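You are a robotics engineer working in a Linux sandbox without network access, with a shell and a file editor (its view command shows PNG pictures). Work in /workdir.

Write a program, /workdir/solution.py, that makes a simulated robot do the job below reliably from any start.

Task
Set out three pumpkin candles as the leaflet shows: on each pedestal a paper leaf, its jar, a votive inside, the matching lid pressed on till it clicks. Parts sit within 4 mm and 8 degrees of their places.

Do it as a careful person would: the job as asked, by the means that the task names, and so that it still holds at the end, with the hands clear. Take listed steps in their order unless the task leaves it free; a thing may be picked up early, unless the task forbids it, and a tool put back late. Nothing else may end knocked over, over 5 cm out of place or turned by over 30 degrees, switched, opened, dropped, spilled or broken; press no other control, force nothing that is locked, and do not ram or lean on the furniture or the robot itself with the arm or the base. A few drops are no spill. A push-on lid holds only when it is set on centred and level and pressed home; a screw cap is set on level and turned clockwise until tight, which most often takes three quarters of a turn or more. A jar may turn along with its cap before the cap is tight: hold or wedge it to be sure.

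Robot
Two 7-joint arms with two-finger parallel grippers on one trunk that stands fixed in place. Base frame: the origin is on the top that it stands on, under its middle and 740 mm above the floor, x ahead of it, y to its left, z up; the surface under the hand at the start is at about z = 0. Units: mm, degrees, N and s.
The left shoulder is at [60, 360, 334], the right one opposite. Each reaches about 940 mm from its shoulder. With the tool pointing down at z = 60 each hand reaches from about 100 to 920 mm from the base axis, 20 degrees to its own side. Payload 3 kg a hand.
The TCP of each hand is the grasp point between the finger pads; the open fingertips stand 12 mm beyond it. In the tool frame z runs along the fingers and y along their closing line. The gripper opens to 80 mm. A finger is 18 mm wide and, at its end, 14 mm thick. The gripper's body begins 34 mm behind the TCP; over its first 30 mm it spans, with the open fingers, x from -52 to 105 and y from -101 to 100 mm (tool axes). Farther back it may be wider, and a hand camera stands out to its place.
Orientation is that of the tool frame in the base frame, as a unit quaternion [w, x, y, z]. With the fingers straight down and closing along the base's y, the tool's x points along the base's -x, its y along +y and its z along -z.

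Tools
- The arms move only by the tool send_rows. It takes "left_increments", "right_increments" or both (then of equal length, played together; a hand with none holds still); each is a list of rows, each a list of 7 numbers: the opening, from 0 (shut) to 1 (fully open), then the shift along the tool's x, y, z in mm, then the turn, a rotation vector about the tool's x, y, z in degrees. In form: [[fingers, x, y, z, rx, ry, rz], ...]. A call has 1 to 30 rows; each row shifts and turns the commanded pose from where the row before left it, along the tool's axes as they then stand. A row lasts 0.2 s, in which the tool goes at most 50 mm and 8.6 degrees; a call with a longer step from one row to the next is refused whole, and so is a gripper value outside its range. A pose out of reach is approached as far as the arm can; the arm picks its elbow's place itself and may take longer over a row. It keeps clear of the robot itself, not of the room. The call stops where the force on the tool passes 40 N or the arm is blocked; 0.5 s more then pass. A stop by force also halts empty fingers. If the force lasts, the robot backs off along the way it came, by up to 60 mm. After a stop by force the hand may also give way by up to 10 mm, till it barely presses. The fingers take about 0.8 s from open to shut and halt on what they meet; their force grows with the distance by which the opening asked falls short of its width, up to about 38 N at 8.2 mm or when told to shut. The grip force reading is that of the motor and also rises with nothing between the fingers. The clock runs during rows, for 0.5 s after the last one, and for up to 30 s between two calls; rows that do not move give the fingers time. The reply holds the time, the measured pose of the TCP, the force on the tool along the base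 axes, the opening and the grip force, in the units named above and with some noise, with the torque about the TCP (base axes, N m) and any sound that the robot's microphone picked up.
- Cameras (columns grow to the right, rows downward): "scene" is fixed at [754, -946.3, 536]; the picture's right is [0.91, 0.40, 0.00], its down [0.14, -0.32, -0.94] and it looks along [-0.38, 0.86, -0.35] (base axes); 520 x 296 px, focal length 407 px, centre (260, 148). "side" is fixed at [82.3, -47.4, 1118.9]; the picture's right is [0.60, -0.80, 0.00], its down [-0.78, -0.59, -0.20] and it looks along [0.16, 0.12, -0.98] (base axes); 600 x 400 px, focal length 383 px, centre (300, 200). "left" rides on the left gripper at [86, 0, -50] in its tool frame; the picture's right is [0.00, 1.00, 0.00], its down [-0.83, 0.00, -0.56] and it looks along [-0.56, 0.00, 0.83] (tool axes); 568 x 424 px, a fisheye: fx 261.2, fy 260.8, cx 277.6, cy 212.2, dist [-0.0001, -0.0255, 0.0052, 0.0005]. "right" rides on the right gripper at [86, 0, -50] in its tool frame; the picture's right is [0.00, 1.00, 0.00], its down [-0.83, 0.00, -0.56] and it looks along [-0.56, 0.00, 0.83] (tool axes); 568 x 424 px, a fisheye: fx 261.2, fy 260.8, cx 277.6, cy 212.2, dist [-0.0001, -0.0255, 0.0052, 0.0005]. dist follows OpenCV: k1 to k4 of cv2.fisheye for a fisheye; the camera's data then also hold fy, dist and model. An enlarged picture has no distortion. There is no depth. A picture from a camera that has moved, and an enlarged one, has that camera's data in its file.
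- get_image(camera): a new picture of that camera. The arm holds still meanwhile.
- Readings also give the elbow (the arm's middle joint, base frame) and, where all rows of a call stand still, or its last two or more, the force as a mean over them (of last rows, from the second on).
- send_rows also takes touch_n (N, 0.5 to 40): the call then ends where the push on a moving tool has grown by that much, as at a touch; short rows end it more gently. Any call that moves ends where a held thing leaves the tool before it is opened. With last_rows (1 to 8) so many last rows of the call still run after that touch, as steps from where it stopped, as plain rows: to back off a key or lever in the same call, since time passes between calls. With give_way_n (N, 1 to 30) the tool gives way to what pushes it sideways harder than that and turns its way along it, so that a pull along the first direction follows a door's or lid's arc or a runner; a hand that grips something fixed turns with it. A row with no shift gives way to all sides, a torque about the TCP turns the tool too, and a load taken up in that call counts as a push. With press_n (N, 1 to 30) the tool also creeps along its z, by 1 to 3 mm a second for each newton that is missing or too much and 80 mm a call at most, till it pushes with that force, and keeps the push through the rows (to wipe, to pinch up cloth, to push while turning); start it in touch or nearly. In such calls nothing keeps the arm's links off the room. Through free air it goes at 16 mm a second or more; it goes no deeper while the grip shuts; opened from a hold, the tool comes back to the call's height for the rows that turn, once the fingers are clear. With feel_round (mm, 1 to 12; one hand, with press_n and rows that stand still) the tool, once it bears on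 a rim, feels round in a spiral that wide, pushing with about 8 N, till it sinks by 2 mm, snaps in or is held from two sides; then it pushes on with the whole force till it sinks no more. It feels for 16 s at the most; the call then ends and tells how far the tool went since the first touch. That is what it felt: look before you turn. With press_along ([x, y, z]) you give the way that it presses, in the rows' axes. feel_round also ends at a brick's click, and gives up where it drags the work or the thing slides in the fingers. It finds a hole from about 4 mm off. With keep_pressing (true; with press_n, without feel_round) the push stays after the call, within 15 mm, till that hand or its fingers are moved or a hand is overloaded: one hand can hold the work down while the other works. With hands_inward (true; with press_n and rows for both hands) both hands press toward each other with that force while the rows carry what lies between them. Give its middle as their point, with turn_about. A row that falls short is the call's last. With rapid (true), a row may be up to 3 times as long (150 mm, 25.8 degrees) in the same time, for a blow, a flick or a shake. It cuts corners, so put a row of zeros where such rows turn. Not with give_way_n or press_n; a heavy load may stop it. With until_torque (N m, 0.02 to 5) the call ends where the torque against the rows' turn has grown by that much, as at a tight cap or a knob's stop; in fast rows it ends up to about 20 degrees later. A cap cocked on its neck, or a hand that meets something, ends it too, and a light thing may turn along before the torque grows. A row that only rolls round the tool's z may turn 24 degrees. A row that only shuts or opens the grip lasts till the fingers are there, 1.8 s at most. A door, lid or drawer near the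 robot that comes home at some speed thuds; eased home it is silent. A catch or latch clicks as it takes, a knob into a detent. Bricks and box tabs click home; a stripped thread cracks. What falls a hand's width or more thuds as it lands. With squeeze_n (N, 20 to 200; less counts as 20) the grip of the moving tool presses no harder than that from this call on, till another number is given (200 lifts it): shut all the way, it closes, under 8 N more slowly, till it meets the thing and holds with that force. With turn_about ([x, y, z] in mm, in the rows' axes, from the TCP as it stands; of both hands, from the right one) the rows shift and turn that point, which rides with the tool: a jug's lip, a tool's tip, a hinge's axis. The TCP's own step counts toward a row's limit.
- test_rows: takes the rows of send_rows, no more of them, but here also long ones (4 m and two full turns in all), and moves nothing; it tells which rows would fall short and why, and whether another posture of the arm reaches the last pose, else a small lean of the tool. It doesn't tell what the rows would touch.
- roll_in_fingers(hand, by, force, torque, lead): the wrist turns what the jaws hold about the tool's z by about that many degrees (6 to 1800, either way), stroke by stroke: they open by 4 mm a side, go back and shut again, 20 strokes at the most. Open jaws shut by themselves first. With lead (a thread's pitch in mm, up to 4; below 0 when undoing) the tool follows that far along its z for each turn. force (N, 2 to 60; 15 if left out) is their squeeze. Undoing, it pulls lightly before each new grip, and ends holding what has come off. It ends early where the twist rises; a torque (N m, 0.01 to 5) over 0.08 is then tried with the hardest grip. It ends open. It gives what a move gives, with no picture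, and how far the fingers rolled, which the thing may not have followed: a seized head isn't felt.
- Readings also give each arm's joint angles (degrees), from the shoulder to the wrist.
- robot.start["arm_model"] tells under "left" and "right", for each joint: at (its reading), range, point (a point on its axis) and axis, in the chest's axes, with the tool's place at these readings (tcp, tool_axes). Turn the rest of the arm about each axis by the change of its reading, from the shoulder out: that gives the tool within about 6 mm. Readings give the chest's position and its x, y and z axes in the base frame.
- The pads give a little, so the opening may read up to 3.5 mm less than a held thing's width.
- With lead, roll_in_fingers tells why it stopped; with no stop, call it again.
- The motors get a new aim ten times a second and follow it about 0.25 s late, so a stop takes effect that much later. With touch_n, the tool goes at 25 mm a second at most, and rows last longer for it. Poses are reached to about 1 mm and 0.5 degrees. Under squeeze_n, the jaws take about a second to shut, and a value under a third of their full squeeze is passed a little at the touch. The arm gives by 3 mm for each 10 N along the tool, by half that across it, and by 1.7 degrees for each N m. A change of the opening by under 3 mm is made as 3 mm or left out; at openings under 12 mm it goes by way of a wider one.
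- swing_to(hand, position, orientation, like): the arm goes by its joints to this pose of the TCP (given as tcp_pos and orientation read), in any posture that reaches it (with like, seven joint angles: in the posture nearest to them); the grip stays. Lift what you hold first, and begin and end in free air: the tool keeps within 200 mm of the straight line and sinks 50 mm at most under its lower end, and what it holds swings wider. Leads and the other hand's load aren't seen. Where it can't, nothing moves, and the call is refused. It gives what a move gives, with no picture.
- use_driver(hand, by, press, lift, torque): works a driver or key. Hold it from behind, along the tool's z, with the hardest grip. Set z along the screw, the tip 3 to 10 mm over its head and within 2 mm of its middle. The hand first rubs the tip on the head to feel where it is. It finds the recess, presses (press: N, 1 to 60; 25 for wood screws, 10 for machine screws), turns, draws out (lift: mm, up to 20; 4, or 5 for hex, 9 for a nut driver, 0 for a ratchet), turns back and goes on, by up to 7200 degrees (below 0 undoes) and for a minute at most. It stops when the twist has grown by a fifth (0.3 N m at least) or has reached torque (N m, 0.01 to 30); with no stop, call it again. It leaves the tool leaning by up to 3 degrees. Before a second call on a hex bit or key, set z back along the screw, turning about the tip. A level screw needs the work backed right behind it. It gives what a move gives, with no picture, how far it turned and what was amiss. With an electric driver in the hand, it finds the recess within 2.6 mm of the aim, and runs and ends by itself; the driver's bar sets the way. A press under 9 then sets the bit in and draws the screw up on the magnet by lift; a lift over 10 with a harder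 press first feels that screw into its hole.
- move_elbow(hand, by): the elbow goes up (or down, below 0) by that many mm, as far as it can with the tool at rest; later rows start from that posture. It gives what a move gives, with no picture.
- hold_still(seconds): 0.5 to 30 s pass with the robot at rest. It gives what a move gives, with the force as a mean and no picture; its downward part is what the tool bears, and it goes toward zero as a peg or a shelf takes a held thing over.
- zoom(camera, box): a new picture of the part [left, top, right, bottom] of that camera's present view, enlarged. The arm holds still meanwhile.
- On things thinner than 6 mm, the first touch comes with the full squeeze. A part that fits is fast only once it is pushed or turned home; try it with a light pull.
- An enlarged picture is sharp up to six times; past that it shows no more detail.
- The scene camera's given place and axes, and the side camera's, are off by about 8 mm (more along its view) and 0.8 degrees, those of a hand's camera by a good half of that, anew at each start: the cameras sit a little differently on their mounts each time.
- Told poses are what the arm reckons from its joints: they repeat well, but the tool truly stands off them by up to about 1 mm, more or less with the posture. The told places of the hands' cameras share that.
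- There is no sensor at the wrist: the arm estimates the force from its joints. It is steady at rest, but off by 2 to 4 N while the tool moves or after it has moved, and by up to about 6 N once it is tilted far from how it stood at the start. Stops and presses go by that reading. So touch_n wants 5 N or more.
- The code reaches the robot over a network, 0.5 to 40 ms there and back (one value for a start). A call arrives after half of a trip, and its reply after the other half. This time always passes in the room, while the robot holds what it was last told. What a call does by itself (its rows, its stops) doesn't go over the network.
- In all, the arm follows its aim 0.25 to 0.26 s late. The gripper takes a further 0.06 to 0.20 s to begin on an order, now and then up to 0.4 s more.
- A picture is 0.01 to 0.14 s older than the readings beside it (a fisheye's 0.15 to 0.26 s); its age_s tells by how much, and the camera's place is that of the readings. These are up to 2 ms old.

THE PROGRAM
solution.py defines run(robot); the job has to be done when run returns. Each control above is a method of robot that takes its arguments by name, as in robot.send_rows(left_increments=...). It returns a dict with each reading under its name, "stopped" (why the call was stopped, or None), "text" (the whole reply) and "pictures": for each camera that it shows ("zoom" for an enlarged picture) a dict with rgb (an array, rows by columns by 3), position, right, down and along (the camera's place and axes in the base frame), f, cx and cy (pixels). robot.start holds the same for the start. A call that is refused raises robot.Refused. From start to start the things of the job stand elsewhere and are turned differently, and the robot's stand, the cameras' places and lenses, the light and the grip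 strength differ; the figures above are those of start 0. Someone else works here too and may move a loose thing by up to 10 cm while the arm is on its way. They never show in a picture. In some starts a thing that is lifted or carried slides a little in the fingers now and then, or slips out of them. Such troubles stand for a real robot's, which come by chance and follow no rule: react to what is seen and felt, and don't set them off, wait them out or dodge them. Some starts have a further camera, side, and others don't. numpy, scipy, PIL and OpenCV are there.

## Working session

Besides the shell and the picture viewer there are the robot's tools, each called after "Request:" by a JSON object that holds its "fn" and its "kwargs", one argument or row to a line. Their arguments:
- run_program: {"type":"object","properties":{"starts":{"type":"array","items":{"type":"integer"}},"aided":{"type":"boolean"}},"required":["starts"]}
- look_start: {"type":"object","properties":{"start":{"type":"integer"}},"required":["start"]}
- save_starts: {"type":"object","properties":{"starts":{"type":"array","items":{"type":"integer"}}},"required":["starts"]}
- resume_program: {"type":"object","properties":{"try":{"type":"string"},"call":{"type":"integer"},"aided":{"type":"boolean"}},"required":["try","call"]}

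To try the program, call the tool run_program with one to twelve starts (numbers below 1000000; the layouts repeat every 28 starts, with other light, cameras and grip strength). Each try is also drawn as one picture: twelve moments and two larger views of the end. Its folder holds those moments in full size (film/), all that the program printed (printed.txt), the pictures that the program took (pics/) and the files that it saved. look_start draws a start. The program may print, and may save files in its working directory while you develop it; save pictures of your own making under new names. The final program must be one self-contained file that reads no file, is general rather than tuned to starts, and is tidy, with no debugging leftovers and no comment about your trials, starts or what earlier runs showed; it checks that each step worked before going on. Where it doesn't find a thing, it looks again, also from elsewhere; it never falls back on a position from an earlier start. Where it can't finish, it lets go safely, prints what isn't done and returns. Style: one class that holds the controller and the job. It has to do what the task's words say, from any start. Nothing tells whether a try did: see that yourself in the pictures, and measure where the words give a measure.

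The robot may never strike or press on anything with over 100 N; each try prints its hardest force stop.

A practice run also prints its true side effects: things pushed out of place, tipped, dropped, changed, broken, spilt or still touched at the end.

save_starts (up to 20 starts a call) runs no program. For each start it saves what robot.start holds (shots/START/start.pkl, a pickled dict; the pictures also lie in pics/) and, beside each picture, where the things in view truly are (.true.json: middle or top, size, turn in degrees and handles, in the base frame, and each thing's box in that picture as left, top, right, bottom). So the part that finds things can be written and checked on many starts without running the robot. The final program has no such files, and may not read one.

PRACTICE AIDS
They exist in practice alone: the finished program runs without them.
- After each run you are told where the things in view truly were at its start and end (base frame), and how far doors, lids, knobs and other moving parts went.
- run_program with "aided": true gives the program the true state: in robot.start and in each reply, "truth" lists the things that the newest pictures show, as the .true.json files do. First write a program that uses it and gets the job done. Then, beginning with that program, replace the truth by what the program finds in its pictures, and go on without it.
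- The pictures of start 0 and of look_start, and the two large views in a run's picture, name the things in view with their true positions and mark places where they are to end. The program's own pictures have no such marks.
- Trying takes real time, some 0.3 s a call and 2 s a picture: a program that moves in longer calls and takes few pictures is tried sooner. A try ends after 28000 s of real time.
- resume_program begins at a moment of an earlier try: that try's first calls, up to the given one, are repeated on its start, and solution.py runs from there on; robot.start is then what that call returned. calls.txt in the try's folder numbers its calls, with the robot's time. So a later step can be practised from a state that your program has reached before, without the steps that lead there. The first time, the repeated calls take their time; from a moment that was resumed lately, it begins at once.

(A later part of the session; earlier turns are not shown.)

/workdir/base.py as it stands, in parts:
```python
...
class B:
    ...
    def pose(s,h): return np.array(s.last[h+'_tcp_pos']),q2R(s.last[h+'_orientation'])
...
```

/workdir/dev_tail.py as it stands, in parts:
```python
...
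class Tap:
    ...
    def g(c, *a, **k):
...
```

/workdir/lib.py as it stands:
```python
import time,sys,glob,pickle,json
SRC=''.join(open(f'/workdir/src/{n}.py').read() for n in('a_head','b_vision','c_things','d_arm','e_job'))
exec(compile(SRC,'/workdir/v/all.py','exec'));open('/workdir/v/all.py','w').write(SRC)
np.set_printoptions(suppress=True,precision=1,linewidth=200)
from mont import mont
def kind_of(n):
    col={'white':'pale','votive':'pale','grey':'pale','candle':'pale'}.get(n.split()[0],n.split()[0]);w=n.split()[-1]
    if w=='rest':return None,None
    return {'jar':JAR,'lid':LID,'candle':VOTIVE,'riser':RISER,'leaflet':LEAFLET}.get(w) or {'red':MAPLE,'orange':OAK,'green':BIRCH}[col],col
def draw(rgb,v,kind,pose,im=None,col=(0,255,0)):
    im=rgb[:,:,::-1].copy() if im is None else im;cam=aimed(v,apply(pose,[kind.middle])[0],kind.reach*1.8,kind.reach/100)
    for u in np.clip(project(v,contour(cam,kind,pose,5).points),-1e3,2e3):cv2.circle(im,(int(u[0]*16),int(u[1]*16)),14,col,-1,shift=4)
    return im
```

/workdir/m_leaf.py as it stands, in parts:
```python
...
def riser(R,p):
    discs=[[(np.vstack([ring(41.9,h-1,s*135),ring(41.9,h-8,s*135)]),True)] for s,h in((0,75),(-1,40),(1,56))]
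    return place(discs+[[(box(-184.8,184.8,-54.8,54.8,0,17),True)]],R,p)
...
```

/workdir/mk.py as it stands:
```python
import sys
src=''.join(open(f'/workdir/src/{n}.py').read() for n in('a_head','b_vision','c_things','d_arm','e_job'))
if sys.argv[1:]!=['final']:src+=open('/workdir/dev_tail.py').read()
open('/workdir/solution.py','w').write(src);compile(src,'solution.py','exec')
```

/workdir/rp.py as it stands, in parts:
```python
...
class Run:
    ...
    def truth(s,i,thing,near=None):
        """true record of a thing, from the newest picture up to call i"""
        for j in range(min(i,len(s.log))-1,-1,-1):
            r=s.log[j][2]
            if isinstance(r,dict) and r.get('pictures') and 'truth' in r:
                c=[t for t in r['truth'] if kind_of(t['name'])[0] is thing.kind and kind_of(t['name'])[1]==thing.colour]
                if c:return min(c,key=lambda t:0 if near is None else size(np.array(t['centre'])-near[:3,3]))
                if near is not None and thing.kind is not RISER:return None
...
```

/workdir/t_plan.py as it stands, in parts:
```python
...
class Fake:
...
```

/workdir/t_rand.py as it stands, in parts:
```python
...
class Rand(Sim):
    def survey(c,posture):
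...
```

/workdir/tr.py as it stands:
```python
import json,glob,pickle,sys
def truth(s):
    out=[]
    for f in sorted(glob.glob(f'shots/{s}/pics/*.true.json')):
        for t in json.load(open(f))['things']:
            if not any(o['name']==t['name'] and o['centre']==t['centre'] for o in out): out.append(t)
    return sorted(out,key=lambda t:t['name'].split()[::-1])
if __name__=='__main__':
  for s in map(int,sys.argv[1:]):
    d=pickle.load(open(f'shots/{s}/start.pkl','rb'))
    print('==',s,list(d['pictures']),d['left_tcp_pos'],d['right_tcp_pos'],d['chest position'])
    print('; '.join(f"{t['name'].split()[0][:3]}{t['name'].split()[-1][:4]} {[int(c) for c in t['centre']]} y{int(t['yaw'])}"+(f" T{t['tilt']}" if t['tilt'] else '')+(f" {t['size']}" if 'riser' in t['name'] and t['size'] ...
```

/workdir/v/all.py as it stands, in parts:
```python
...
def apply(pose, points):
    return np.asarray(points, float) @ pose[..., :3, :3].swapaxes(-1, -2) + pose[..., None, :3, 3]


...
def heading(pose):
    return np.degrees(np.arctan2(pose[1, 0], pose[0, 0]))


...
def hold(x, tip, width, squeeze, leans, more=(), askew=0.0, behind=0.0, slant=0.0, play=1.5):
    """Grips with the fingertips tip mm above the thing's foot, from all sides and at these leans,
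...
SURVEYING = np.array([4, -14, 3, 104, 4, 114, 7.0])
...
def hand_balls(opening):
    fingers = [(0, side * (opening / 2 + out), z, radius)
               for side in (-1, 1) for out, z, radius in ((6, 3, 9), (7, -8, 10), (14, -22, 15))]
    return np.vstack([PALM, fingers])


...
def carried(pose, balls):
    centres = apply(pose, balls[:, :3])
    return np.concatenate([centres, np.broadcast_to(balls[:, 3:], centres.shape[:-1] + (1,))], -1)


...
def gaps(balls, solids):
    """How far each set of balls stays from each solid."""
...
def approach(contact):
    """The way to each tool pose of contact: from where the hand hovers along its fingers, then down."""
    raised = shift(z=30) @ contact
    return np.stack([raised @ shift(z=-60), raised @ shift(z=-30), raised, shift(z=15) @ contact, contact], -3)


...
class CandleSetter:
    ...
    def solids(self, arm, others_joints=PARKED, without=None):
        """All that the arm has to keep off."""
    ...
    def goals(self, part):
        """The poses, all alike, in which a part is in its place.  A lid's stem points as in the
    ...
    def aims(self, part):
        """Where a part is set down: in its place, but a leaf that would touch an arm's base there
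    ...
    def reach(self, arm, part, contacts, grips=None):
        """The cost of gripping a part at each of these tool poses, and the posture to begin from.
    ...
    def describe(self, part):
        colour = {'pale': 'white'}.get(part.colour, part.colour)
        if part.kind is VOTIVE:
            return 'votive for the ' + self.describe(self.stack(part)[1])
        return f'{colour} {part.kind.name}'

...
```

```bash
cd /workdir && cat src/c_things.py src/d_arm.py; cat t_rand.py
```

```text
# ---------------------------------------------------------------- the things
#
# A kind of thing has, in its own frame (z up, the origin under its middle):
#   layers    pieces whose outlines show in a picture, the topmost first
#   stress    what the first layer's edges count, and trust: what its colour counts
#   middle, reach, grain    a ball about it, and the size of the detail that tells it
#   reaches   how far each round of a fit looks for its edges
#   proof     the quality of fit that shows it to be there
#   solids    what the arm must keep off, and balls: the same while it is carried
#   rests     the ways it may lie on the table, about its middle
#   turns     the turns about z that leave it the same
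#   hold      the ways to grip it

DOWN = spin(Y, 180)    # the tool with its fingers down and closing along y
LEANS = (0, 15, -15, 30, -24, 45, -33, 58, -45, 74, 90)
BY_THE_FOOT = [(90, 3), (100, 3), (-90, 3), (-95, 3), (-100, 3), (-105, 3), (-120, 6), (-135, 6)]    # of what lies


def hold(x, tip, width, squeeze, leans, more=(), askew=0.0, behind=0.0, slant=0.0, play=1.5):
    """Grips with the fingertips tip mm above the thing's foot, from all sides and at these leans,
    which raise the camera when above zero; more lists further pairs of lean and tip.  askew is the
    cost of closing along x instead of y, behind that of having the camera on the side of -x.
    The fingers close squarely on a stem that slants toward x, and it turns by about play in them.
    The grips come as a coarse set and, for tight spots, as a fine one."""
    sets = []
    for chosen, step in ((leans, 18), (range(min(leans), max(leans), 7), 6)):
        stances = np.array([(lean, tip) for lean in chosen] + list(more))
        stance, yaw = lattice(range(len(stances)), range(0, 360, step)).T
        lean, low = stances[stance.astype(int)].T
        across = np.sin(np.radians(yaw))
        height = low + 12 * np.abs(np.cos(np.radians(lean))) + 9 * np.abs(np.sin(np.radians(lean)))
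        grips = shift(x, 0, height) @ spin(Z, yaw) @ spin(X, slant * across) @ spin(Y, lean) @ DOWN
        cost = (lean / 30) ** 2 + 0.3 * (lean < 0) + 2 * (yaw % 18 > 0)
        sets.append(Record(grips=grips, stance=stance, yaw=yaw,
                           cost=cost + askew * across ** 2 + behind * (np.abs(yaw - 180) > 90)))
    return Record(sets=sets, grips=sets[0].grips, width=width, squeeze=squeeze, play=play, opening=min(80, width + 28))


FINGERTIPS = np.vstack([hold(x, 1, 0, 0, LEANS[:4]).grips for x in (0, 20, 40)])    # on a leaf's blade


def all_round(pose, step, span=360):
    return spin(Z, np.arange(0, span, step)) @ pose


def leaf(half_outline):
    half = np.reshape(half_outline, (-1, 2))
    outline = np.vstack([half, half[-2:0:-1] * [1, -1]]).astype(np.float32)
    blade = np.column_stack([outline, np.full(len(outline), 1.2)])
    root = half[-1, 0]
    stalk = tube([(root + x, z, 2) for x, z in ((0.3, 2), (-4.2, 4), (-6.6, 9), (-8.1, 17), (-8.8, 25.7))], 12)
    return Record(name='leaf', layers=[stalk, [blade]], stress=2.0, trust=2.0, middle=(0, 0, 0), reach=75, grain=2.5,
                  reaches=(12, 10, 8, 6, 4, 3, 2, 1.5, 1), proof=0.57,
                  solids=[column(-12, 0, 50, -1, 2), column(18, 0, 50, -1, 2), column(root - 6, 0, 8, 0, 29)],
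                  balls=lattice((-50, -25, 0, 25, 50), (-35, 0, 35), [0], [16]),
                  rests=all_round(shift(z=8), 12), turns=all_round(np.eye(4), 360),
                  hold=hold(root - 8.2, 10, 3.5, 20, LEANS[:8], askew=10.0, behind=0.5, play=5.0))


MAPLE = leaf([61.3, 0, 35.4, 11.1, 34.7, 19.4, 6.4, 12.6, 16.7, 27.9, 11.6, 34.2, 16.8, 54.2, -7.3, 40.4, -16.4, 43,
              -27.5, 23.6, -34.9, 31.1, -56.5, 37.4, -48, 19.1, -49.5, 0])
OAK = leaf([68.3, 0, 67.6, 4.4, 64, 9.6, 60.6, 11, 51, 12.3, 46.3, 15.9, 46.4, 18.8, 51.2, 27.5, 50.9, 30.8, 46, 34.2,
            41.6, 34.2, 38, 32.3, 31.1, 25.6, 27.1, 25.3, 22.4, 29.3, 22.1, 32.2, 24, 43, 22.5, 46.6, 19.8, 47.9,
            14.5, 47.9, 9.5, 45.8, 6.3, 41.1, 3.5, 32.8, 0, 28.9, -5.9, 28.2, -7.8, 30.5, -9.3, 41.3, -11.6, 42.9,
            -14.6, 43, -20, 40.8, -23.2, 37.9, -27, 25.3, -29.3, 20.9, -32.6, 18.4, -34.4, 19.3, -36.7, 24.2,
            -41.5, 27, -46.4, 24.8, -49.3, 20.7, -52, 12.1, -58.7, 4.2, -59.3, 0])
BIRCH = leaf([67.6, 0, 65.6, 3.1, 60.2, 3.2, 58.6, 6.8, 53.5, 7.1, 51.9, 11, 47, 11.7, 45.4, 15.9, 40.6, 16.6, 39,
              20.9, 34.2, 21.7, 32.6, 25.9, 27.9, 26.7, 26.2, 31, 21.4, 31.7, 19.5, 35.8, 14.6, 36.5, 12.4, 40.4,
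              7.5, 40.7, 5.2, 44, 0.2, 43.9, -2.5, 46.5, -7.5, 45.9, -10.6, 47.8, -15.7, 46.4, -19, 47.5, -23.6,
              45.4, -26.9, 45.4, -34.3, 41.7, -40.9, 36.1, -49.2, 24.7, -52.5, 17, -54.4, 9, -54.3, 0])
JAR = Record(name='jar', stress=1.0, trust=0.5, middle=(0, 0, 24), reach=36, grain=1.0,
             layers=[[ring(20.7, 47.4)], [lobed(26.7, 48.3, 0.083)],
                     pumpkin([(20.8, 0.3), (24.4, 3), (27.3, 8), (29.6, 16), (30.3, 26), (29.7, 36), (28.2, 43),
                              (26.7, 48.3)], 0.083)],
             reaches=(4, 3, 2, 1.5, 1), proof=0.4,
             solids=[column(0, 0, 32, 0, 48)], balls=np.array([(0, 0, 24, 35.0)]),
             rests=np.vstack([all_round(np.eye(4), 9, 36),
                              all_round(shift(-24, 0, 27) @ spin(Y, 87) @ spin(Z, 18), 10)]),
             turns=all_round(np.eye(4), 36), hold=hold(0, 20, 57.5, 20, LEANS, BY_THE_FOOT))
VOTIVE = Record(name='votive', stress=2.5, trust=0.5, middle=(0, 0, 15), reach=24, grain=0.8,
                layers=[[drum(0.85, 30, 38)], [np.vstack([ring(17.8, 29.9), ring(18.5, 28.7)])],
                        [np.vstack([ring(18.5, 28.7), ring(18.25, 1.8), ring(17, 0)])]],
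                reaches=(4, 3, 2, 1.5, 1), proof=0.4,
                solids=[column(0, 0, 21, 0, 38)], balls=np.array([(0, 0, 18, 21.0)]),
                rests=np.vstack([all_round(np.eye(4), 360), all_round(shift(-15, 0, 18.3) @ spin(Y, 90), 10)]),
                turns=all_round(np.eye(4), 18), hold=hold(0, 19.5, 36, 20, LEANS, BY_THE_FOOT))
LID = Record(name='lid', stress=2.5, trust=0.5, middle=(0, 0, 20), reach=32, grain=0.9,
             layers=[tube([(0, 20.5, 7), (0, 26, 5.2), (0.85, 33, 4.75), (2.5, 40, 4.9), (6.7, 44.2, 5)], 5),
                     pumpkin([(26.4, 6.6), (26.5, 9), (25.6, 13), (23.1, 16.5), (18.8, 19.5), (13.6, 22)], 0.07)
                     + [drum(18.8, 0, 7)]],
             reaches=(4, 3, 2, 1.5, 1), proof=0.4,
             solids=[column(0, 0, 29, 0, 22), column(2, 0, 11, 22, 51)], balls=np.array([(0, 0, 18, 29.0)]),
             rests=all_round(np.eye(4), 12), turns=all_round(np.eye(4), 360),
             hold=hold(3, 24.5, 9.2, 200, LEANS, askew=6.0, slant=17.0))

# The leaflet's plan, by pedestal: its place along the riser and its height, the leaf with its
# colour, its turn and how far its middle lies beyond the pedestal's, and the jar's colour.
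PLAN = [Record(x=-135, top=40, leaf=MAPLE, leaf_colour='red', turn=-105, beyond=3.0, colour='pale'),
        Record(x=135, top=56, leaf=BIRCH, leaf_colour='green', turn=-70, beyond=3.7, colour='orange'),
        Record(x=0, top=75, leaf=OAK, leaf_colour='orange', turn=-80, beyond=1.7, colour='blue')]

# The two large things are found by points that lie inside them and in a fringe about them.
RISER = Record(name='riser', stress=1.0, trust=0.5, middle=(0, 0, 30), reach=200, grain=3.0,
               layers=[[drum(42, p.top - 8, p.top, p.x) for p in PLAN], [lattice((-185, 185), (-55, 55), (0, 18))]],
               solids=[block((-188, 188), (-58, 58), (0, 19))] + [column(p.x, 0, 44, 0, p.top) for p in PLAN],
               inside=lattice(np.linspace(-165, 165, 7), (-38, 0, 38), [20]),
               fringe=np.vstack([lattice(np.linspace(-165, 165, 7), (-78, 78), [10]),
                                 lattice((-212, 212), (-35, -12, 12, 35), [10])]))
SHEET = shift(y=-95) @ spin(X, -30)
LEAFLET = Record(name='leaflet', stress=1.0, trust=2.0, middle=(0, -10, 130), reach=260,
                 layers=[[apply(SHEET, lattice((-210, 210), [0], (0, 306)))]],
                 solids=[block((-224, 224), (-15, 175), (-10, 320), SHEET)],
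                 inside=apply(SHEET, lattice(np.linspace(-190, 190, 7), [0], (18, 70, 130))),
                 fringe=np.vstack([lattice(np.linspace(-190, 190, 7), [-118], [0]),
                                   apply(SHEET, lattice((-235, 235), [0], (15, 50, 90)))]))


# ---------------------------------------------------------------- the arms

LINKS = [(0, 0, 0), (0, 0, 0), (0, 0, 0), (82.5, 0, 316), (-82.5, 0, 384), (0, 0, 0), (-88, 0, 207)]
LOWEST = np.array([-157, -92, -157, 14, -157, -26, -202])    # joint angles that are used
HIGHEST = np.array([157, 92, 157, 169, 157, 135, 112])
AT_EASE = np.array([0, 0, 0, 130, 0, 50, -45])
LEEWAY = np.array([130, 90, 90, 90, 80, 90, 140])
PARKED = np.array([0, -35, 0, 100, 0, 115, 0.0])
SURVEYING = np.array([4, -14, 3, 104, 4, 114, 7.0])

# Balls (x, y, z, radius) that cover the right arm, by the joint whose frame carries them.
# The left arm is its mirror image.
UPPER_ARM = {1: np.vstack([beads((0, -70, 0), (0, 70, 0), 62, 3), beads((0, 0, 70), (0, 0, 230), 62, 3)])}
FOREARM = {3: np.vstack([beads((0, -52, 0), (0, 52, 0), 62, 2), beads((-50, 0, 30), (-82, 0, 160), 64, 3)]),
           4: np.vstack([beads((0, 50, -160), (0, 92, -50), 42, 3), [(0, 75, 0, 56)]]),
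           5: np.vstack([beads((0, -5, 0), (-88, 0, 0), 56, 3), [(-88, 0, -42, 50)]])}
PALM = np.vstack([lattice((-13, 13), np.linspace(-84, 84, 8), [-51], [18.5]), beads((0, -70, -75), (0, 70, -75), 33, 5),
                  [(-36, 0, -60, 20), (-36, 0, -82, 20), (87, 0, -52, 24), (55, 0, -75, 22)],
                  beads((0, 0, -230), (0, 0, -125), 48, 3), np.column_stack([ring(55, -120, count=4), [32] * 4])])
SHYNESS = np.repeat([10, 5, 2], [21, 4, 13])    # how much more each ball of the hand shuns the arms' bases

# What does not move: the table, the post of the robot's head, and each arm's base below its shoulder.
TABLE = block((-2000, 2000), (-2000, 2000), (-500, 0))
POLE = shift(0, 0, 110) @ spin(Y, -16)
POST = [column(0, 0, 51, 0, 86), block((-112, 71), (-31, 31), (84, 113)), column(0, 0, 25, 0, 620, POLE)]
BASE = [column(0, 0, 73, -334, -290), column(0, 0, 69, -290, -240), column(0, 0, 64, -240, 0),
        block((-160, 2), (-96, 96), (-334, -320)), block((-160, 0), (-70, 70), (-334, -240))]
SKIRT = 95    # how near to a base's axis a leaf can lie


def hand_balls(opening):
    fingers = [(0, side * (opening / 2 + out), z, radius)
               for side in (-1, 1) for out, z, radius in ((6, 3, 9), (7, -8, 10), (14, -22, 15))]
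    return np.vstack([PALM, fingers])


def hand_pieces(opening):
    """Convex pieces of the hand that its own camera sees."""
    inner = opening / 2
    finger = [lattice((-9, 9), (inner, inner + 14), (-10, 12)), lattice((-11, 11), (inner, inner + 28), (-36, -10))]
    body = [lattice((-50, 31), (y, y + 17), (-50, -34)) for y in range(-102, 102, 17)]
    return finger + [piece * [1, -1, 1] for piece in finger] + body


def pads(opening):
    """The finger pads, as a kind of thing in the tool's frame."""
    pad = lattice((-9.15, 9.15), (opening / 2, opening / 2 + 9.4), (-5.5, 9.1))
    return Record(layers=[[pad, pad * [1, -1, 1]]], stress=1.0, trust=0.0, middle=(0, 0, 0), reach=opening / 2 + 14)


def joint_frames(arm, joints):
    """The frames of the seven joints, of which the last is the tool's."""
    frames = [arm.shoulder]
    for j, link in enumerate(LINKS):
        turn = spin(Y, joints[..., j]) if j % 2 else spin(Z, arm.sign * joints[..., j])
        frames.append(frames[-1] @ shift(*link) @ turn)
    return np.stack(frames[1:], -3)


def tool_pose(arm, joints):
    return joint_frames(arm, joints)[..., -1, :, :]


def carried(pose, balls):
    centres = apply(pose, balls[:, :3])
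    return np.concatenate([centres, np.broadcast_to(balls[:, 3:], centres.shape[:-1] + (1,))], -1)


def link_balls(arm, frames, links):
    mirror = [1, arm.sign, 1, 1]
    return np.concatenate([carried(frames[..., j, :, :], balls * mirror) for j, balls in links.items()], -2)


def gaps(balls, solids):
    """How far each set of balls stays from each solid."""
    low, high = (extreme(balls[..., :3].reshape(-1, 3), 0) for extreme in (np.min, np.max))
    found = np.full(balls.shape[:-2] + (len(solids),), 100.0)
    for k, solid in enumerate(solids):
        extent = np.abs(solid.frame[:3, :3]) @ solid.half + solid.radius + 95
        if np.all(solid.frame[:3, 3] + extent > low) and np.all(solid.frame[:3, 3] - extent < high):
            found[..., k] = (distance(solid, balls[..., :3]) - balls[..., 3]).min(-1)
    return found


def own_gaps(arm, frames, hand):
    """How far the hand's balls stay from where the robot stops short of itself: about the upper
    arm and about the two bases."""
    upper = link_balls(arm, frames, UPPER_ARM)[..., None, :, :]
    from_arm = (size(hand[..., None, :3] - upper[..., :3]) - hand[..., None, 3] - upper[..., 3] - 20).min((-1, -2))
    x, y, z, radius = np.moveaxis(hand[..., :len(SHYNESS), :], -1, 0)
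    from_base = np.hypot(x - arm.shoulder[0, 3], np.abs(y) - abs(arm.shoulder[1, 3])) - radius - SHYNESS
    return np.stack([from_arm, 3 * (from_base - np.interp(z, (0, 140), (110, 86))).min(-1)], -1)


def crowding(gap):
    """The cost of passing things closely; endless where one is touched."""
    return np.where(gap.min(-1) < 0, np.inf, 3 * (np.maximum(1 - gap / 18, 0) ** 2).sum(-1))


def strain(joints):
    """The cost of a posture; endless beyond the joints' limits."""
    margin = np.minimum(joints - LOWEST, HIGHEST - joints)
    cost = (((joints - AT_EASE) / LEEWAY) ** 2 + np.maximum(1 - margin / 15, 0) ** 2).sum(-1)
    return np.where(margin.min(-1) >= 0, cost, np.inf)


def postures(arm, poses, count=6):
    """For each tool pose, the easiest few of its unlike postures.  The last joint is tried
    through its range; the others follow from it."""
    roll = np.arange(-201.0, 111.0, 2.0)
    flange = (inv(arm.shoulder) @ poses)[:, None] @ spin(Z, -arm.sign * roll) @ inv(shift(*LINKS[6]))
    wrist = flange[..., :3, 3]
    upper, fore = size(LINKS[3]), size(LINKS[4])
    straight = np.arctan2(LINKS[3][0], LINKS[3][2]) - np.arctan2(LINKS[4][0], LINKS[4][2])
    with np.errstate(invalid='ignore', divide='ignore'):
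        elbow = np.degrees(straight + np.arccos((size(wrist) ** 2 - upper ** 2 - fore ** 2) / (2 * upper * fore)))
        in_forearm = spin(Y, -elbow)[..., :3, :3] @ LINKS[3] + LINKS[4]
        x, y, z = np.einsum('...ji,...j->i...', flange[..., :3, :3], wrist)
        bend = -np.arctan2(x, z) + np.multiply.outer([1, -1], np.arccos(in_forearm[..., 2] / np.hypot(x, z)))
        twist = np.arctan2(-y / in_forearm[..., 0], (x * np.cos(bend) + z * np.sin(bend)) / in_forearm[..., 0])
    bend, twist = (np.degrees(bend) + 90) % 360 - 90, np.degrees(twist)
    turn = flange @ spin(Y, -bend) @ spin(Z, -twist) @ spin(Y, -elbow)
    side = np.array([1, -1])[:, None, None, None]
    pan = np.degrees(np.arctan2(side * turn[..., 1, 2], side * turn[..., 0, 2]))
    lean = side * np.degrees(np.arccos(np.clip(turn[..., 2, 2], -1, 1)))
    swivel = np.degrees(np.arctan2(side * turn[..., 2, 1], -side * turn[..., 2, 0]))
    angles = arm.sign * pan, lean, arm.sign * swivel, elbow, arm.sign * twist, bend, roll
    joints = np.stack(np.broadcast_arrays(*angles), -1)
    groups = joints.reshape(2, 2, len(poses), 26, 6, 7).transpose(2, 1, 3, 0, 4, 5).reshape(len(poses), 52, 12, 7)
    leaders = np.take_along_axis(groups, strain(groups).argmin(-1)[..., None, None], 2)[:, :, 0]
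    return np.take_along_axis(leaders, strain(leaders).argsort(1)[:, :count, None], 1)


def follow(arm, joints, ways):
    """The postures that the arm passes through as its tool goes along each way of poses, and
    whether it does so smoothly."""
    passed, smooth = [], np.ones(len(joints), bool)
    signs, scale = np.where(np.arange(7) % 2, 1, arm.sign), np.array([1, 1, 1, 5, 5, 5])
    for poses in ways.swapaxes(0, 1):
        before = joints
        for attempt in range(4):
            frames = joint_frames(arm, joints)
            error = step_between(frames[:, -1], poses) * scale
            if attempt == 0:
                length = size(error)
            axes = np.stack([frames[:, j, :3, Y if j % 2 else Z] for j in range(7)], 1) * signs[:, None]
            levers = np.radians(np.cross(axes, frames[:, -1:, :3, 3] - frames[:, :, :3, 3]))
            slope = np.concatenate([levers, axes], -1) * scale
            push = np.linalg.solve(slope.swapaxes(1, 2) @ slope + 0.01 * np.eye(6), error[..., None])
            joints = joints + np.clip((slope @ push)[..., 0], -20, 20)
        smooth &= (size(error) < 0.5) & (np.abs(joints - before).max(1) < 1 + 0.6 * length)
        passed.append(joints)
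    return np.stack(passed, 1), smooth


def assess(arm, ways, opening, solids, load=None, daring=0):
    """What it costs to go along each way of tool poses, and from which posture.  load gives the
    balls of what is carried along each way; they may stay as near to things as they are at its
    end.  daring is taken off the margin that is kept about the robot itself."""
    cost, begin = np.full(len(ways), np.inf), np.zeros((len(ways), 7))
    hand = carried(ways, hand_balls(opening))
    gap = gaps(hand, solids).min(1)
    if load is not None:
        passing = gaps(load, solids)
        gap = np.minimum(gap, passing[:, :3].min(1) + np.maximum(8 - passing[:, -1], 0))
    live = np.flatnonzero(np.isfinite(crowding(gap)))
    if not len(live):
        return cost, begin
    starts = postures(arm, ways[live, 0])
    rows, columns = np.nonzero(np.isfinite(strain(starts)))
    if not len(rows):
        return cost, begin
    passed, smooth = follow(arm, starts[rows, columns], ways[live[rows]])
    frames = joint_frames(arm, passed[:, ::2])
    forearm = gaps(link_balls(arm, frames, FOREARM), solids).min(1) - 5
    own = own_gaps(arm, frames, hand[live[rows], ::2]).min(1) + daring
    gap = np.hstack([np.minimum(gap[live[rows]], forearm), own])
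    costs = np.full(starts.shape[:2], np.inf)
    costs[rows, columns] = np.where(smooth, crowding(gap) + strain(passed).max(1), np.inf)
    cost[live], begin[live] = costs.min(1), np.nan_to_num(starts[np.arange(len(live)), costs.argmin(1)])
    return cost, begin


def approach(contact):
    """The way to each tool pose of contact: from where the hand hovers along its fingers, then down."""
    raised = shift(z=30) @ contact
    return np.stack([raised @ shift(z=-60), raised @ shift(z=-30), raised, shift(z=15) @ contact, contact], -3)


def lookouts(target, distance, leans):
    """Tool poses, from all sides, at which the hand's camera sees a target from this distance."""
    lean, yaw = lattice(leans, range(0, 360, 30)).T
    return shift(*target) @ spin(Z, yaw) @ spin(Y, lean) @ DOWN @ shift(0.56 * distance - 86, 0, 50 - 0.83 * distance)


def route(arm, start, goal, balls, solids, random):
    """Postures between which the joints can go straight while the tool's balls and the arm keep
    clear.  The clearance asked for grows with the distance from both ends.  Where long steps are
    blocked, more postures are tried near them and short steps are preferred."""
    def clearance(joints):
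        frames = joint_frames(arm, joints)
        hand = carried(frames[:, -1], balls)
        gap = np.minimum(gaps(hand, solids), gaps(link_balls(arm, frames, FOREARM), solids))
        return np.hstack([gap, own_gaps(arm, frames, hand)]), frames[:, -1, :3, 3]

    end_gaps, end_places = clearance(np.array([start, goal]))

    def clear(joints):
        gap, places = clearance(joints)
        ramps = end_gaps[:, None] - 2 + 0.12 * cdist(end_places, places)[..., None]
        return (gap >= np.minimum(ramps.min(0), room)).all(1)

    nodes, blocked, passable = np.array([start, goal]), set(), set()
    for extra, room in ((0, 25), (12, 25), (40, 25), (40, 15), (60, 15), (60, 8), (80, 8), (80, 4)):
        tight = nodes[random.choice(np.ravel([(0, 1), *blocked]), 2 * extra)]
        blocked = blocked if room == 25 else set()
        lifts = random.uniform((-40, -100, 0), (200, 100, 260), (extra + 6, 3))
        lifts[:6] = lattice([0], [0], (50, 50, 120, 120, 220, 220))
        ends = nodes[np.arange(len(lifts)) % 2]
        ways = shift(*np.multiply.outer(lifts.T, np.linspace(0.25, 1, 4))) @ tool_pose(arm, ends)[:, None]
        blend = np.vstack([random.dirichlet([1, 1, 0.7], 2 * extra) @ [start, goal, PARKED], tight])
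        fresh = np.vstack([follow(arm, ends, ways)[0][:, -1], blend + random.normal(0, 15, blend.shape)])
        nodes = np.vstack([nodes, fresh[np.isfinite(strain(fresh)) & clear(fresh)]])
        lengths = (cdist(nodes, nodes, w=[1, 1, 0.6, 1, 0.3, 0.3, 0.1]) + 15) ** (1 if extra < 40 else 3)
        for _ in range(250):
            for a, b in blocked:
                lengths[a, b] = lengths[b, a] = np.inf
            parents = dijkstra(lengths, indices=1, return_predecessors=True)[1]
            if parents[0] < 0:
                break
            path = [0]
            while path[-1] != 1:
                path.append(parents[path[-1]])
            for a, b in zip(path, path[1:]):
                if (a, b) not in passable:
                    steps = int(np.abs(nodes[a] - nodes[b]).max() / 1.5) + 2
                    if not clear(np.linspace(nodes[a], nodes[b], steps)).all():
                        blocked.add((a, b))
                        break
                    passable.add((a, b))
            else:
                return nodes[path]
    raise RuntimeError('no clear route')


import sys;A=sys.argv[1:];sys.argv=sys.argv[:1]
exec(open('t_plan.py').read())
import io,contextlib,collections
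class Rand(Sim):
    def survey(c,posture):
        super().survey(posture);rng=np.random.default_rng(c.seed);loose=[p for p in c.parts[3:]]
        for p in loose:p.pose=None;p.done=False
        if c.seed>=2000:
            T=[c.riser,c.leaflet]+[p for p in c.parts[:3] if not p.done];P0=[t.pose for t in T]
            for _ in range(2000):
                d=shift(rng.uniform(-50,30),rng.uniform(-110,110))
                for t,P in zip(T,P0):t.pose=d@P@spin(Z,rng.uniform(0,360) if t.kind.name=='leaf' else rng.uniform(-4,4)+180*(t is c.riser and rng.random()<.15))
                B=np.array([[60,360,10],[60,-360,10.]])
                if distance(placed(RISER.solids,c.riser.pose)[0],B).min()<100 or c.riser.pose[0,3]<210:continue
                if all(min(size(B[:,:2]-t.pose[:2,3]))>152 and size(t.pose[:2,3])>150 and t.pose[0,3]>55 for t in T[2:]):break
            c.wall+=max(d[1,3],0) if c.wall<540 else d[1,3];c.wall=max(c.wall,534)
            c.raised=[p.pose[:3,3] for p in c.things() if p.pose[2,3]>5]
        for p in loose:
            k=p.level-1
            while 1:
                P=np.array([rng.uniform(40,300 if rng.random()<.7 else 620),c.riser.pose[1,3]+rng.uniform(-480,(320,120,100)[k]),10])
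                if min(size(P[:2]-a.shoulder[:2,3]) for a in c.arms)<(133,140,139)[k] or size(P[:2])<(103,93,104)[k] or P[1]<c.wall-1200 or P[1]<-570:continue
                if P[0]<70 and abs(P[1])>250:continue
                if distance(placed(RISER.solids,c.riser.pose)[0],P)<(53,44,48)[k] or distance(placed(LEAFLET.solids,c.leaflet.pose)[0],P)<44:continue
                if any(size(P[:2]-o.pose[:2,3])<(132 if o.level==0 else 75) for o in c.parts if o.pose is not None and not o.done):continue
                p.pose=shift(*P[:2])@spin(Z,rng.uniform(0,360));break
        c.first={id(p):p.pose[:2,3].round() for p in c.parts}
for s in map(int,A):
    f=Fake(pickle.load(open(f'shots/{s%28}/start.pkl','rb')));c=f.c=Rand(f);c.seed=s;c.T=truth(s%28);c.log=[];t=time.time();o=io.StringIO()
    def lose(part,pose,c=c):pass
    c.lose=lose
    with contextlib.redirect_stdout(o):c.run()
    L=collections.Counter(o.getvalue().split('\n')[:-2]);last=o.getvalue().split('\n')[-2]
    print(s,'OK' if last.startswith('All') else last+str([(c.first[id(p)].tolist(),p.tries) for p in c.parts if not p.done and p.tries]+[c.riser.pose[:2,3].round().tolist(),round(heading(c.riser.pose)),c.wall]),dict(L) or '',f'cpu {time.time()-t:.0f} t {f.t:.0f} moves {len(c.log)}',flush=True)
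```

```bash
cd /workdir && cat t_plan.py | head -80; cat > t_de.py <<'EOF'
import sys;A=sys.argv[1:];sys.argv=sys.argv[:1]+[]
src=open('t_rand.py').read().replace('A=sys.argv[1:];','').split('for s in map(int,A)')[0]
exec(src)
for s in map(int,A):
    f=Fake(pickle.load(open(f'shots/{s%28}/start.pkl','rb')));c=f.c=Rand(f);c.seed=s;c.T=truth(s%28);c.log=[]
    c.survey(SURVEYING)
    print(s,'riser',c.riser.pose[:2,3].round(),heading(c.riser.pose),'leaflet',c.leaflet.pose[:2,3].round(),heading(c.leaflet.pose),c.wall)
    for p in c.parts:print(' ',c.describe(p),p.pose[:3,3].round())
    p=c.parts[0];g=c.goals(p)[0];print('goal',g[:3,3].round(),heading(g),'stalk',apply(g,[(-57,0,0)]).round())
    for fine in (0,1):
        G=p.kind.hold.sets[fine].grips
        for arm in c.arms:
            ways=approach(c.aims(p)[0]@G);S=c.solids(arm,without=p)
            gp=gaps(carried(ways,hand_balls(31)),S).min(1)
            print(fine,arm.name,'hand-free',(gp.min(1)>0).sum(),'reach',np.isfinite(c.reach(arm,p,c.aims(p)[0]@G,G)[0]).sum(),'noload',np.isfinite(c.reach(arm,p,c.aims(p)[0]@G)[0]).sum())
            load=carried(ways@inv(G)[...,None,:,:],p.kind.balls);ps=gaps(load,S);lg=ps[:,:3].min(1)+np.maximum(8-ps[:,-1],0)
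            print('   load gap best',lg.min(1).max().round(1),np.bincount(lg.argmin(1)).argmax(),len(S))
EOF
python t_de.py 2034 2062
```

```text
from lib import *
from tr import truth
class Fake:
    Refused=KeyError
    def __init__(s,st):s.start=st;s.st={k:v for k,v in st.items() if k!='pictures'};s.st['stopped']=None;s.t=0;s.n=0
    def set(s,arm,q):
        T=tool_pose(arm,q);h=arm.name;s.st={**s.st,h+'_joint angles':list(q),h+'_tcp_pos':list(T[:3,3]),h+'_orientation':list(Rotation.from_matrix(T[:3,:3]).as_quat(scalar_first=True))}
    def swing_to(s,hand,position,orientation,like):
        arm=s.c.arms[hand=='right'];s.t+=.7+np.abs(s.c.joints(arm)-like).max()/35;s.n+=1;s.set(arm,np.array(like));return s.st
    def test_rows(s,**k):return {'text':'every row is in reach'}
    def send_rows(s,**k):
        for arm in s.c.arms:
            rows=k.get(arm.name+'_increments')
            if not rows:continue
            T=s.c.tool(arm);W=[]
            for r in rows:T=T@nudged(np.eye(4),np.array(r[1:],float));W.append(T)
            q,ok=follow(arm,s.c.joints(arm)[None],np.array(W)[None]);s.set(arm,q[0,-1]);s.t+=.5+.2*len(rows)
            s.st[arm.name+'_gripper_width']=max(rows[-1][0]*80,s.w)
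            if k.get('press_n',0)>10:s.c.clicked=True
        return s.st
class Sim(CandleSetter):
    def seek(c,*a):pass
    def survey(c,posture):
        for t in c.T:
            k,col=kind_of(t['name'])
            if k is None:continue
            P=shift(*t['centre'][:2],max(0,t['centre'][2]-14) if k.name=='leaf' else 0)@spin(Z,t['yaw'])
            pass
            if k is JAR and t['tilt']>45:P=shift(*t['centre'][:2])@spin(Z,156)@shift(-24,0,27)@spin(Y,87)@spin(Z,18)
            th=next(x for x in [c.riser,c.leaflet]+c.parts if x.kind is k and x.colour==col and x.pose is None);th.pose=P
        c.wall=c.riser.pose[1,3]+ 650 if c.riser.pose[1,3]>0 else 534
        for p in c.parts:
            if p.pose is None:p.pose=c.goals(p)[0];p.done=True
        c.raised=[p.pose[:3,3] for p in c.things() if p.pose[2,3]>5]
        for a in c.arms:c.robot.set(a,PARKED)
    def find_at(c,arm,part,pose,slack,level=False):return pose
    def measure_grip(c,arm):return True
    def see_riser(c,arm):return c.riser.pose
    def drag(c,part):c.log.append('DRAG');super().drag(part)
    def measure_support(c,arm,part):return c.aims(part)
    def plan(c,part,aside=False):
        r=super().plan(part,aside)
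        if r is None:return r
        c.robot.w=part.kind.hold.width
        l=np.degrees(np.arccos(np.clip(-r.grip[2,2],-1,1)))
        c.log.append(f"{c.describe(part)[:3]}{part.kind.name[0].upper()}:{r.arm.name[0]}{l:.0f}"+(f"/{r.take:.0f}+{r.leave:.0f}" if r.spots is None else f"/{r.take:.0f}>>"));return r
for s in map(int,sys.argv[1:]):
    f=Fake(pickle.load(open(f'shots/{s}/start.pkl','rb')));c=f.c=Sim(f);c.T=truth(s);c.log=[];t=time.time();print('==',s,end=' ');c.run()
    print('  ',' '.join(c.log),f'| cpu {time.time()-t:.0f} robot {f.t:.0f} swings {f.n}',flush=True)
2034 riser [273. 232.] 95.22826451945186 leaflet [632. 279.] -92.51772266543243 881.8640924289907
  red leaf [441. 641.  12.]
  green leaf [280. 575.  16.]
  orange leaf [317. 168.  75.]
  white jar [147. 212.   0.]
  orange jar [125. 480.   0.]
  blue jar [493. -53.   0.]
  votive for the white jar [165.  85.   0.]
  votive for the orange jar [ 372. -114.    0.]
  votive for the blue jar [ 616. -246.    0.]
  white lid [260. -12.   0.]
  orange lid [46. 95.  0.]
  blue lid [ 245. -173.    0.]
goal [289.  97.  40.] -9.771735480548159 stalk [[232. 107.  40.]]
0 left hand-free 83 reach 0 noload 67
   load gap best -12.0 43 58
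0 right hand-free 81 reach 0 noload 70
   load gap best -12.0 43 58
1 left hand-free 435 reach 0 noload 359
   load gap best -12.0 43 58
1 right hand-free 422 reach 0 noload 390
   load gap best -12.0 43 58
2062 riser [340. 108.] -85.76880350312645 leaflet [699. 155.] -85.23285809790556 757.765823595376
  red leaf [508. 517.  12.]
  green leaf [347. 451.  16.]
  orange leaf [317. 168.  75.]
  white jar [466. 195.   0.]
  orange jar [174.  -2.   0.]
  blue jar [ 565. -247.    0.]
  votive for the white jar [181. 178.   0.]
  votive for the orange jar [ 179. -190.    0.]
  votive for the blue jar [ 88. -37.   0.]
  white lid [ 284. -212.    0.]
  orange lid [  84. -123.    0.]
  blue lid [515.  77.   0.]
goal [327. 243.  40.] 169.23119649687357 stalk [[383. 232.  40.]]
0 left hand-free 47 reach 0 noload 46
   load gap best -12.0 43 58
0 right hand-free 47 reach 0 noload 23
   load gap best -12.0 43 58
1 left hand-free 227 reach 0 noload 227
   load gap best -12.0 43 58
1 right hand-free 227 reach 0 noload 148
   load gap best -12.0 43 58
```

```bash
cd /workdir && python mk.py && ls runs | tail -8 && for r in 025 026 027 028 029; do ls runs/$r* 2>/dev/null | tr '\n' ' '; echo; done; cat dev_tail.py; cat sc.py
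```

```text
029_start206
029_start211
029_start213
029_start215
029_start216
029_start221
029_start224
029_start228
runs/025_start141: calls.txt film film.png log.pkl pics printed.txt solution.py  runs/025_start150: calls.txt film film.png log.pkl pics printed.txt solution.py  runs/025_start159: calls.txt film film.png log.pkl pics printed.txt solution.py  runs/025_start162: calls.txt film film.png log.pkl pics printed.txt solution.py  runs/025_start163: calls.txt film film.png log.pkl pics printed.txt solution.py  runs/025_start167: calls.txt film film.png log.pkl pics printed.txt solution.py 
runs/026_start168: calls.txt film film.png log.pkl pics printed.txt solution.py  runs/026_start170: calls.txt film film.png log.pkl pics printed.txt solution.py  runs/026_start171: calls.txt film film.png log.pkl pics printed.txt solution.py  runs/026_start174: calls.txt film film.png log.pkl pics printed.txt solution.py  runs/026_start175: calls.txt film film.png log.pkl pics printed.txt solution.py  runs/026_start176: calls.txt film film.png log.pkl pics printed.txt solution.py  runs/026_start178: calls.txt film film.png log.pkl pics printed.txt solution.py  runs/026_start179: calls.txt film film.png log.pkl pics printed.txt solution.py  runs/026_start180: calls.txt film film.png log.pkl pics printed.txt solution.py  runs/026_start191: calls.txt film film.png log.pkl pics printed.txt solution.py 
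runs/027_start181: calls.txt film film.png log.pkl pics printed.txt solution.py  runs/027_start182: calls.txt film film.png log.pkl pics printed.txt solution.py  runs/027_start184: calls.txt film film.png log.pkl pics printed.txt solution.py  runs/027_start185: calls.txt film film.png log.pkl pics printed.txt solution.py  runs/027_start186: calls.txt film film.png log.pkl pics printed.txt solution.py  runs/027_start188: calls.txt film film.png log.pkl pics printed.txt solution.py  runs/027_start189: calls.txt film film.png log.pkl pics printed.txt solution.py  runs/027_start193: calls.txt film film.png log.pkl pics printed.txt solution.py  runs/027_start194: calls.txt film film.png log.pkl pics printed.txt solution.py  runs/027_start200: calls.txt film film.png log.pkl pics printed.txt solution.py 
calls.txt film film.png pics printed.txt solution.py 
runs/029_start201: calls.txt film film.png log.pkl pics printed.txt solution.py  runs/029_start205: calls.txt film film.png log.pkl pics printed.txt solution.py  runs/029_start206: calls.txt film film.png log.pkl pics printed.txt solution.py  runs/029_start211: calls.txt film film.png log.pkl pics printed.txt solution.py  runs/029_start213: calls.txt film film.png log.pkl pics printed.txt solution.py  runs/029_start215: calls.txt film film.png log.pkl pics printed.txt solution.py  runs/029_start216: calls.txt film film.png log.pkl pics printed.txt solution.py  runs/029_start221: calls.txt film film.png log.pkl pics printed.txt solution.py  runs/029_start224: calls.txt film film.png log.pkl pics printed.txt solution.py  runs/029_start228: calls.txt film film.png log.pkl pics printed.txt solution.py 


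import pickle, time, traceback, copy
class Tap:
    def __init__(s, robot):
        s.robot, s.start, s.Refused = robot, robot.start, robot.Refused; s.log = []; s.keep('start', {}, robot.start)
    def keep(s, name, k, r):
        s.log.append((name, k, {**r, 'pictures': {c: {a: b for a, b in p.items() if a != 'rgb'} for c, p in r.get('pictures', {}).items()}} if isinstance(r, dict) else str(r)))
    def __getattr__(s, name):
        def call(**k):
            try: r = getattr(s.robot, name)(**k)
            except s.Refused as e: s.keep(name, k, e); raise
            s.keep(name, k, r); return r
        return call
EVENTS = []
def snap(c):
    T = [c.riser, c.leaflet] + c.parts
    ix = lambda t: next((i for i, o in enumerate(T) if o is t), None)
    return copy.deepcopy(dict(n=len(c.robot.log), cpu=time.process_time(), wall=c.wall, active=c.active.name,
        things=[{k: v for k, v in vars(t).items() if k not in ('kind', 'pedestal', 'shunned')} for t in T],
        arms=[{**{k: v for k, v in vars(a).items() if k not in ('lens', 'load')}, 'load': ix(a.load)} for a in c.arms]))
def traced(name):
    f = getattr(CandleSetter, name)
    def g(c, *a, **k):
        T = [c.riser, c.leaflet] + c.parts
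        def enc(x):
            for i, o in enumerate(T):
                if o is x: return ('T', i)
            for i, o in enumerate(c.arms):
                if o is x: return ('A', i)
            return copy.deepcopy(x) if isinstance(x, (np.ndarray, int, float, str)) else None
        e = dict(name=name, args=[enc(x) for x in a], kw={n: enc(x) for n, x in k.items()}, before=snap(c)); EVENTS.append(e)
        try: r = f(c, *a, **k); e['result'] = enc(r); return r
        except RuntimeError as x: e['error'] = str(x); raise
        finally: e['after'] = snap(c)
    setattr(CandleSetter, name, g)
for _n in ('find_at', 'measure_grip', 'measure_support', 'calibrate', 'scan', 'find_fixtures', 'advance', 'pick', 'place', 'descend', 'press', 'plan', 'see_riser', 'seek', 'drag', 'judge', 'inspect', 'nudge', 'check'):
    if hasattr(CandleSetter, _n): traced(_n)
def run(robot):
    tap = Tap(robot)
    try:
        CandleSetter(tap).run()
        if 'truth' in robot.start:
            for cam in ('scene', 'left', 'right'): tap.get_image(camera=cam)
    except Exception: print(traceback.format_exc()[-900:])
    finally: pickle.dump((tap.log, EVENTS), open('log.pkl', 'wb'))
"""end state of aided runs against the goal"""
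from rp import *
def score(name):
    R=Run(name);T={}
    for n,k,r in R.log[-3:]:
        for t in r.get('truth',[]):
            T[t['name']+(str(np.round(np.array(t['centre'][:2])/30)) if 'votive' in t['name'] else '')]=t
    ri=T['grey candle riser'];Rz=shift(*ri['centre'][:2])@spin(Z,ri['yaw']);o=[];bad=0
    for p,col in zip(PLAN,('white','orange','blue')):
        for kind,nme,z in((p.leaf,p.leaf_colour+' ',0),(JAR,col+' pumpkin jar',1),(LID,col+' jar lid',42)):
            t=next((t for n,t in T.items() if n.startswith(nme) and kind_of(t['name'])[0] is kind),None)
            if t is None:o.append('?');continue
            G=Rz@shift(p.x,0,p.top+z)
            if z==0:G=G@spin(Z,p.turn)@shift(p.beyond+{id(MAPLE):.6,id(OAK):-.8,id(BIRCH):1}[id(kind)])
            d=np.array(t['centre'])-G[:3,3]-[0,0,MID[kind.name]];per=360/len(kind.turns);y=(t['yaw']-heading(G)+per/2)%per-per/2
            w=size(d)>3.5 or abs(y)>6.5 or t['tilt']>3;bad+=w
            o.append(f"{size(d):.1f}/{abs(y):.0f}"+('!' if w else ''))
        o.append('|')
    print(R.dir[5:],' '.join(o),f"t={R.log[-1][2].get('time_s',0):.0f}")
for n in sys.argv[1:]:
    for d in sorted(glob.glob(f'runs/{n}*')):
        try:score(d)
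        except Exception as x:print(d,'ERR',repr(x))
```

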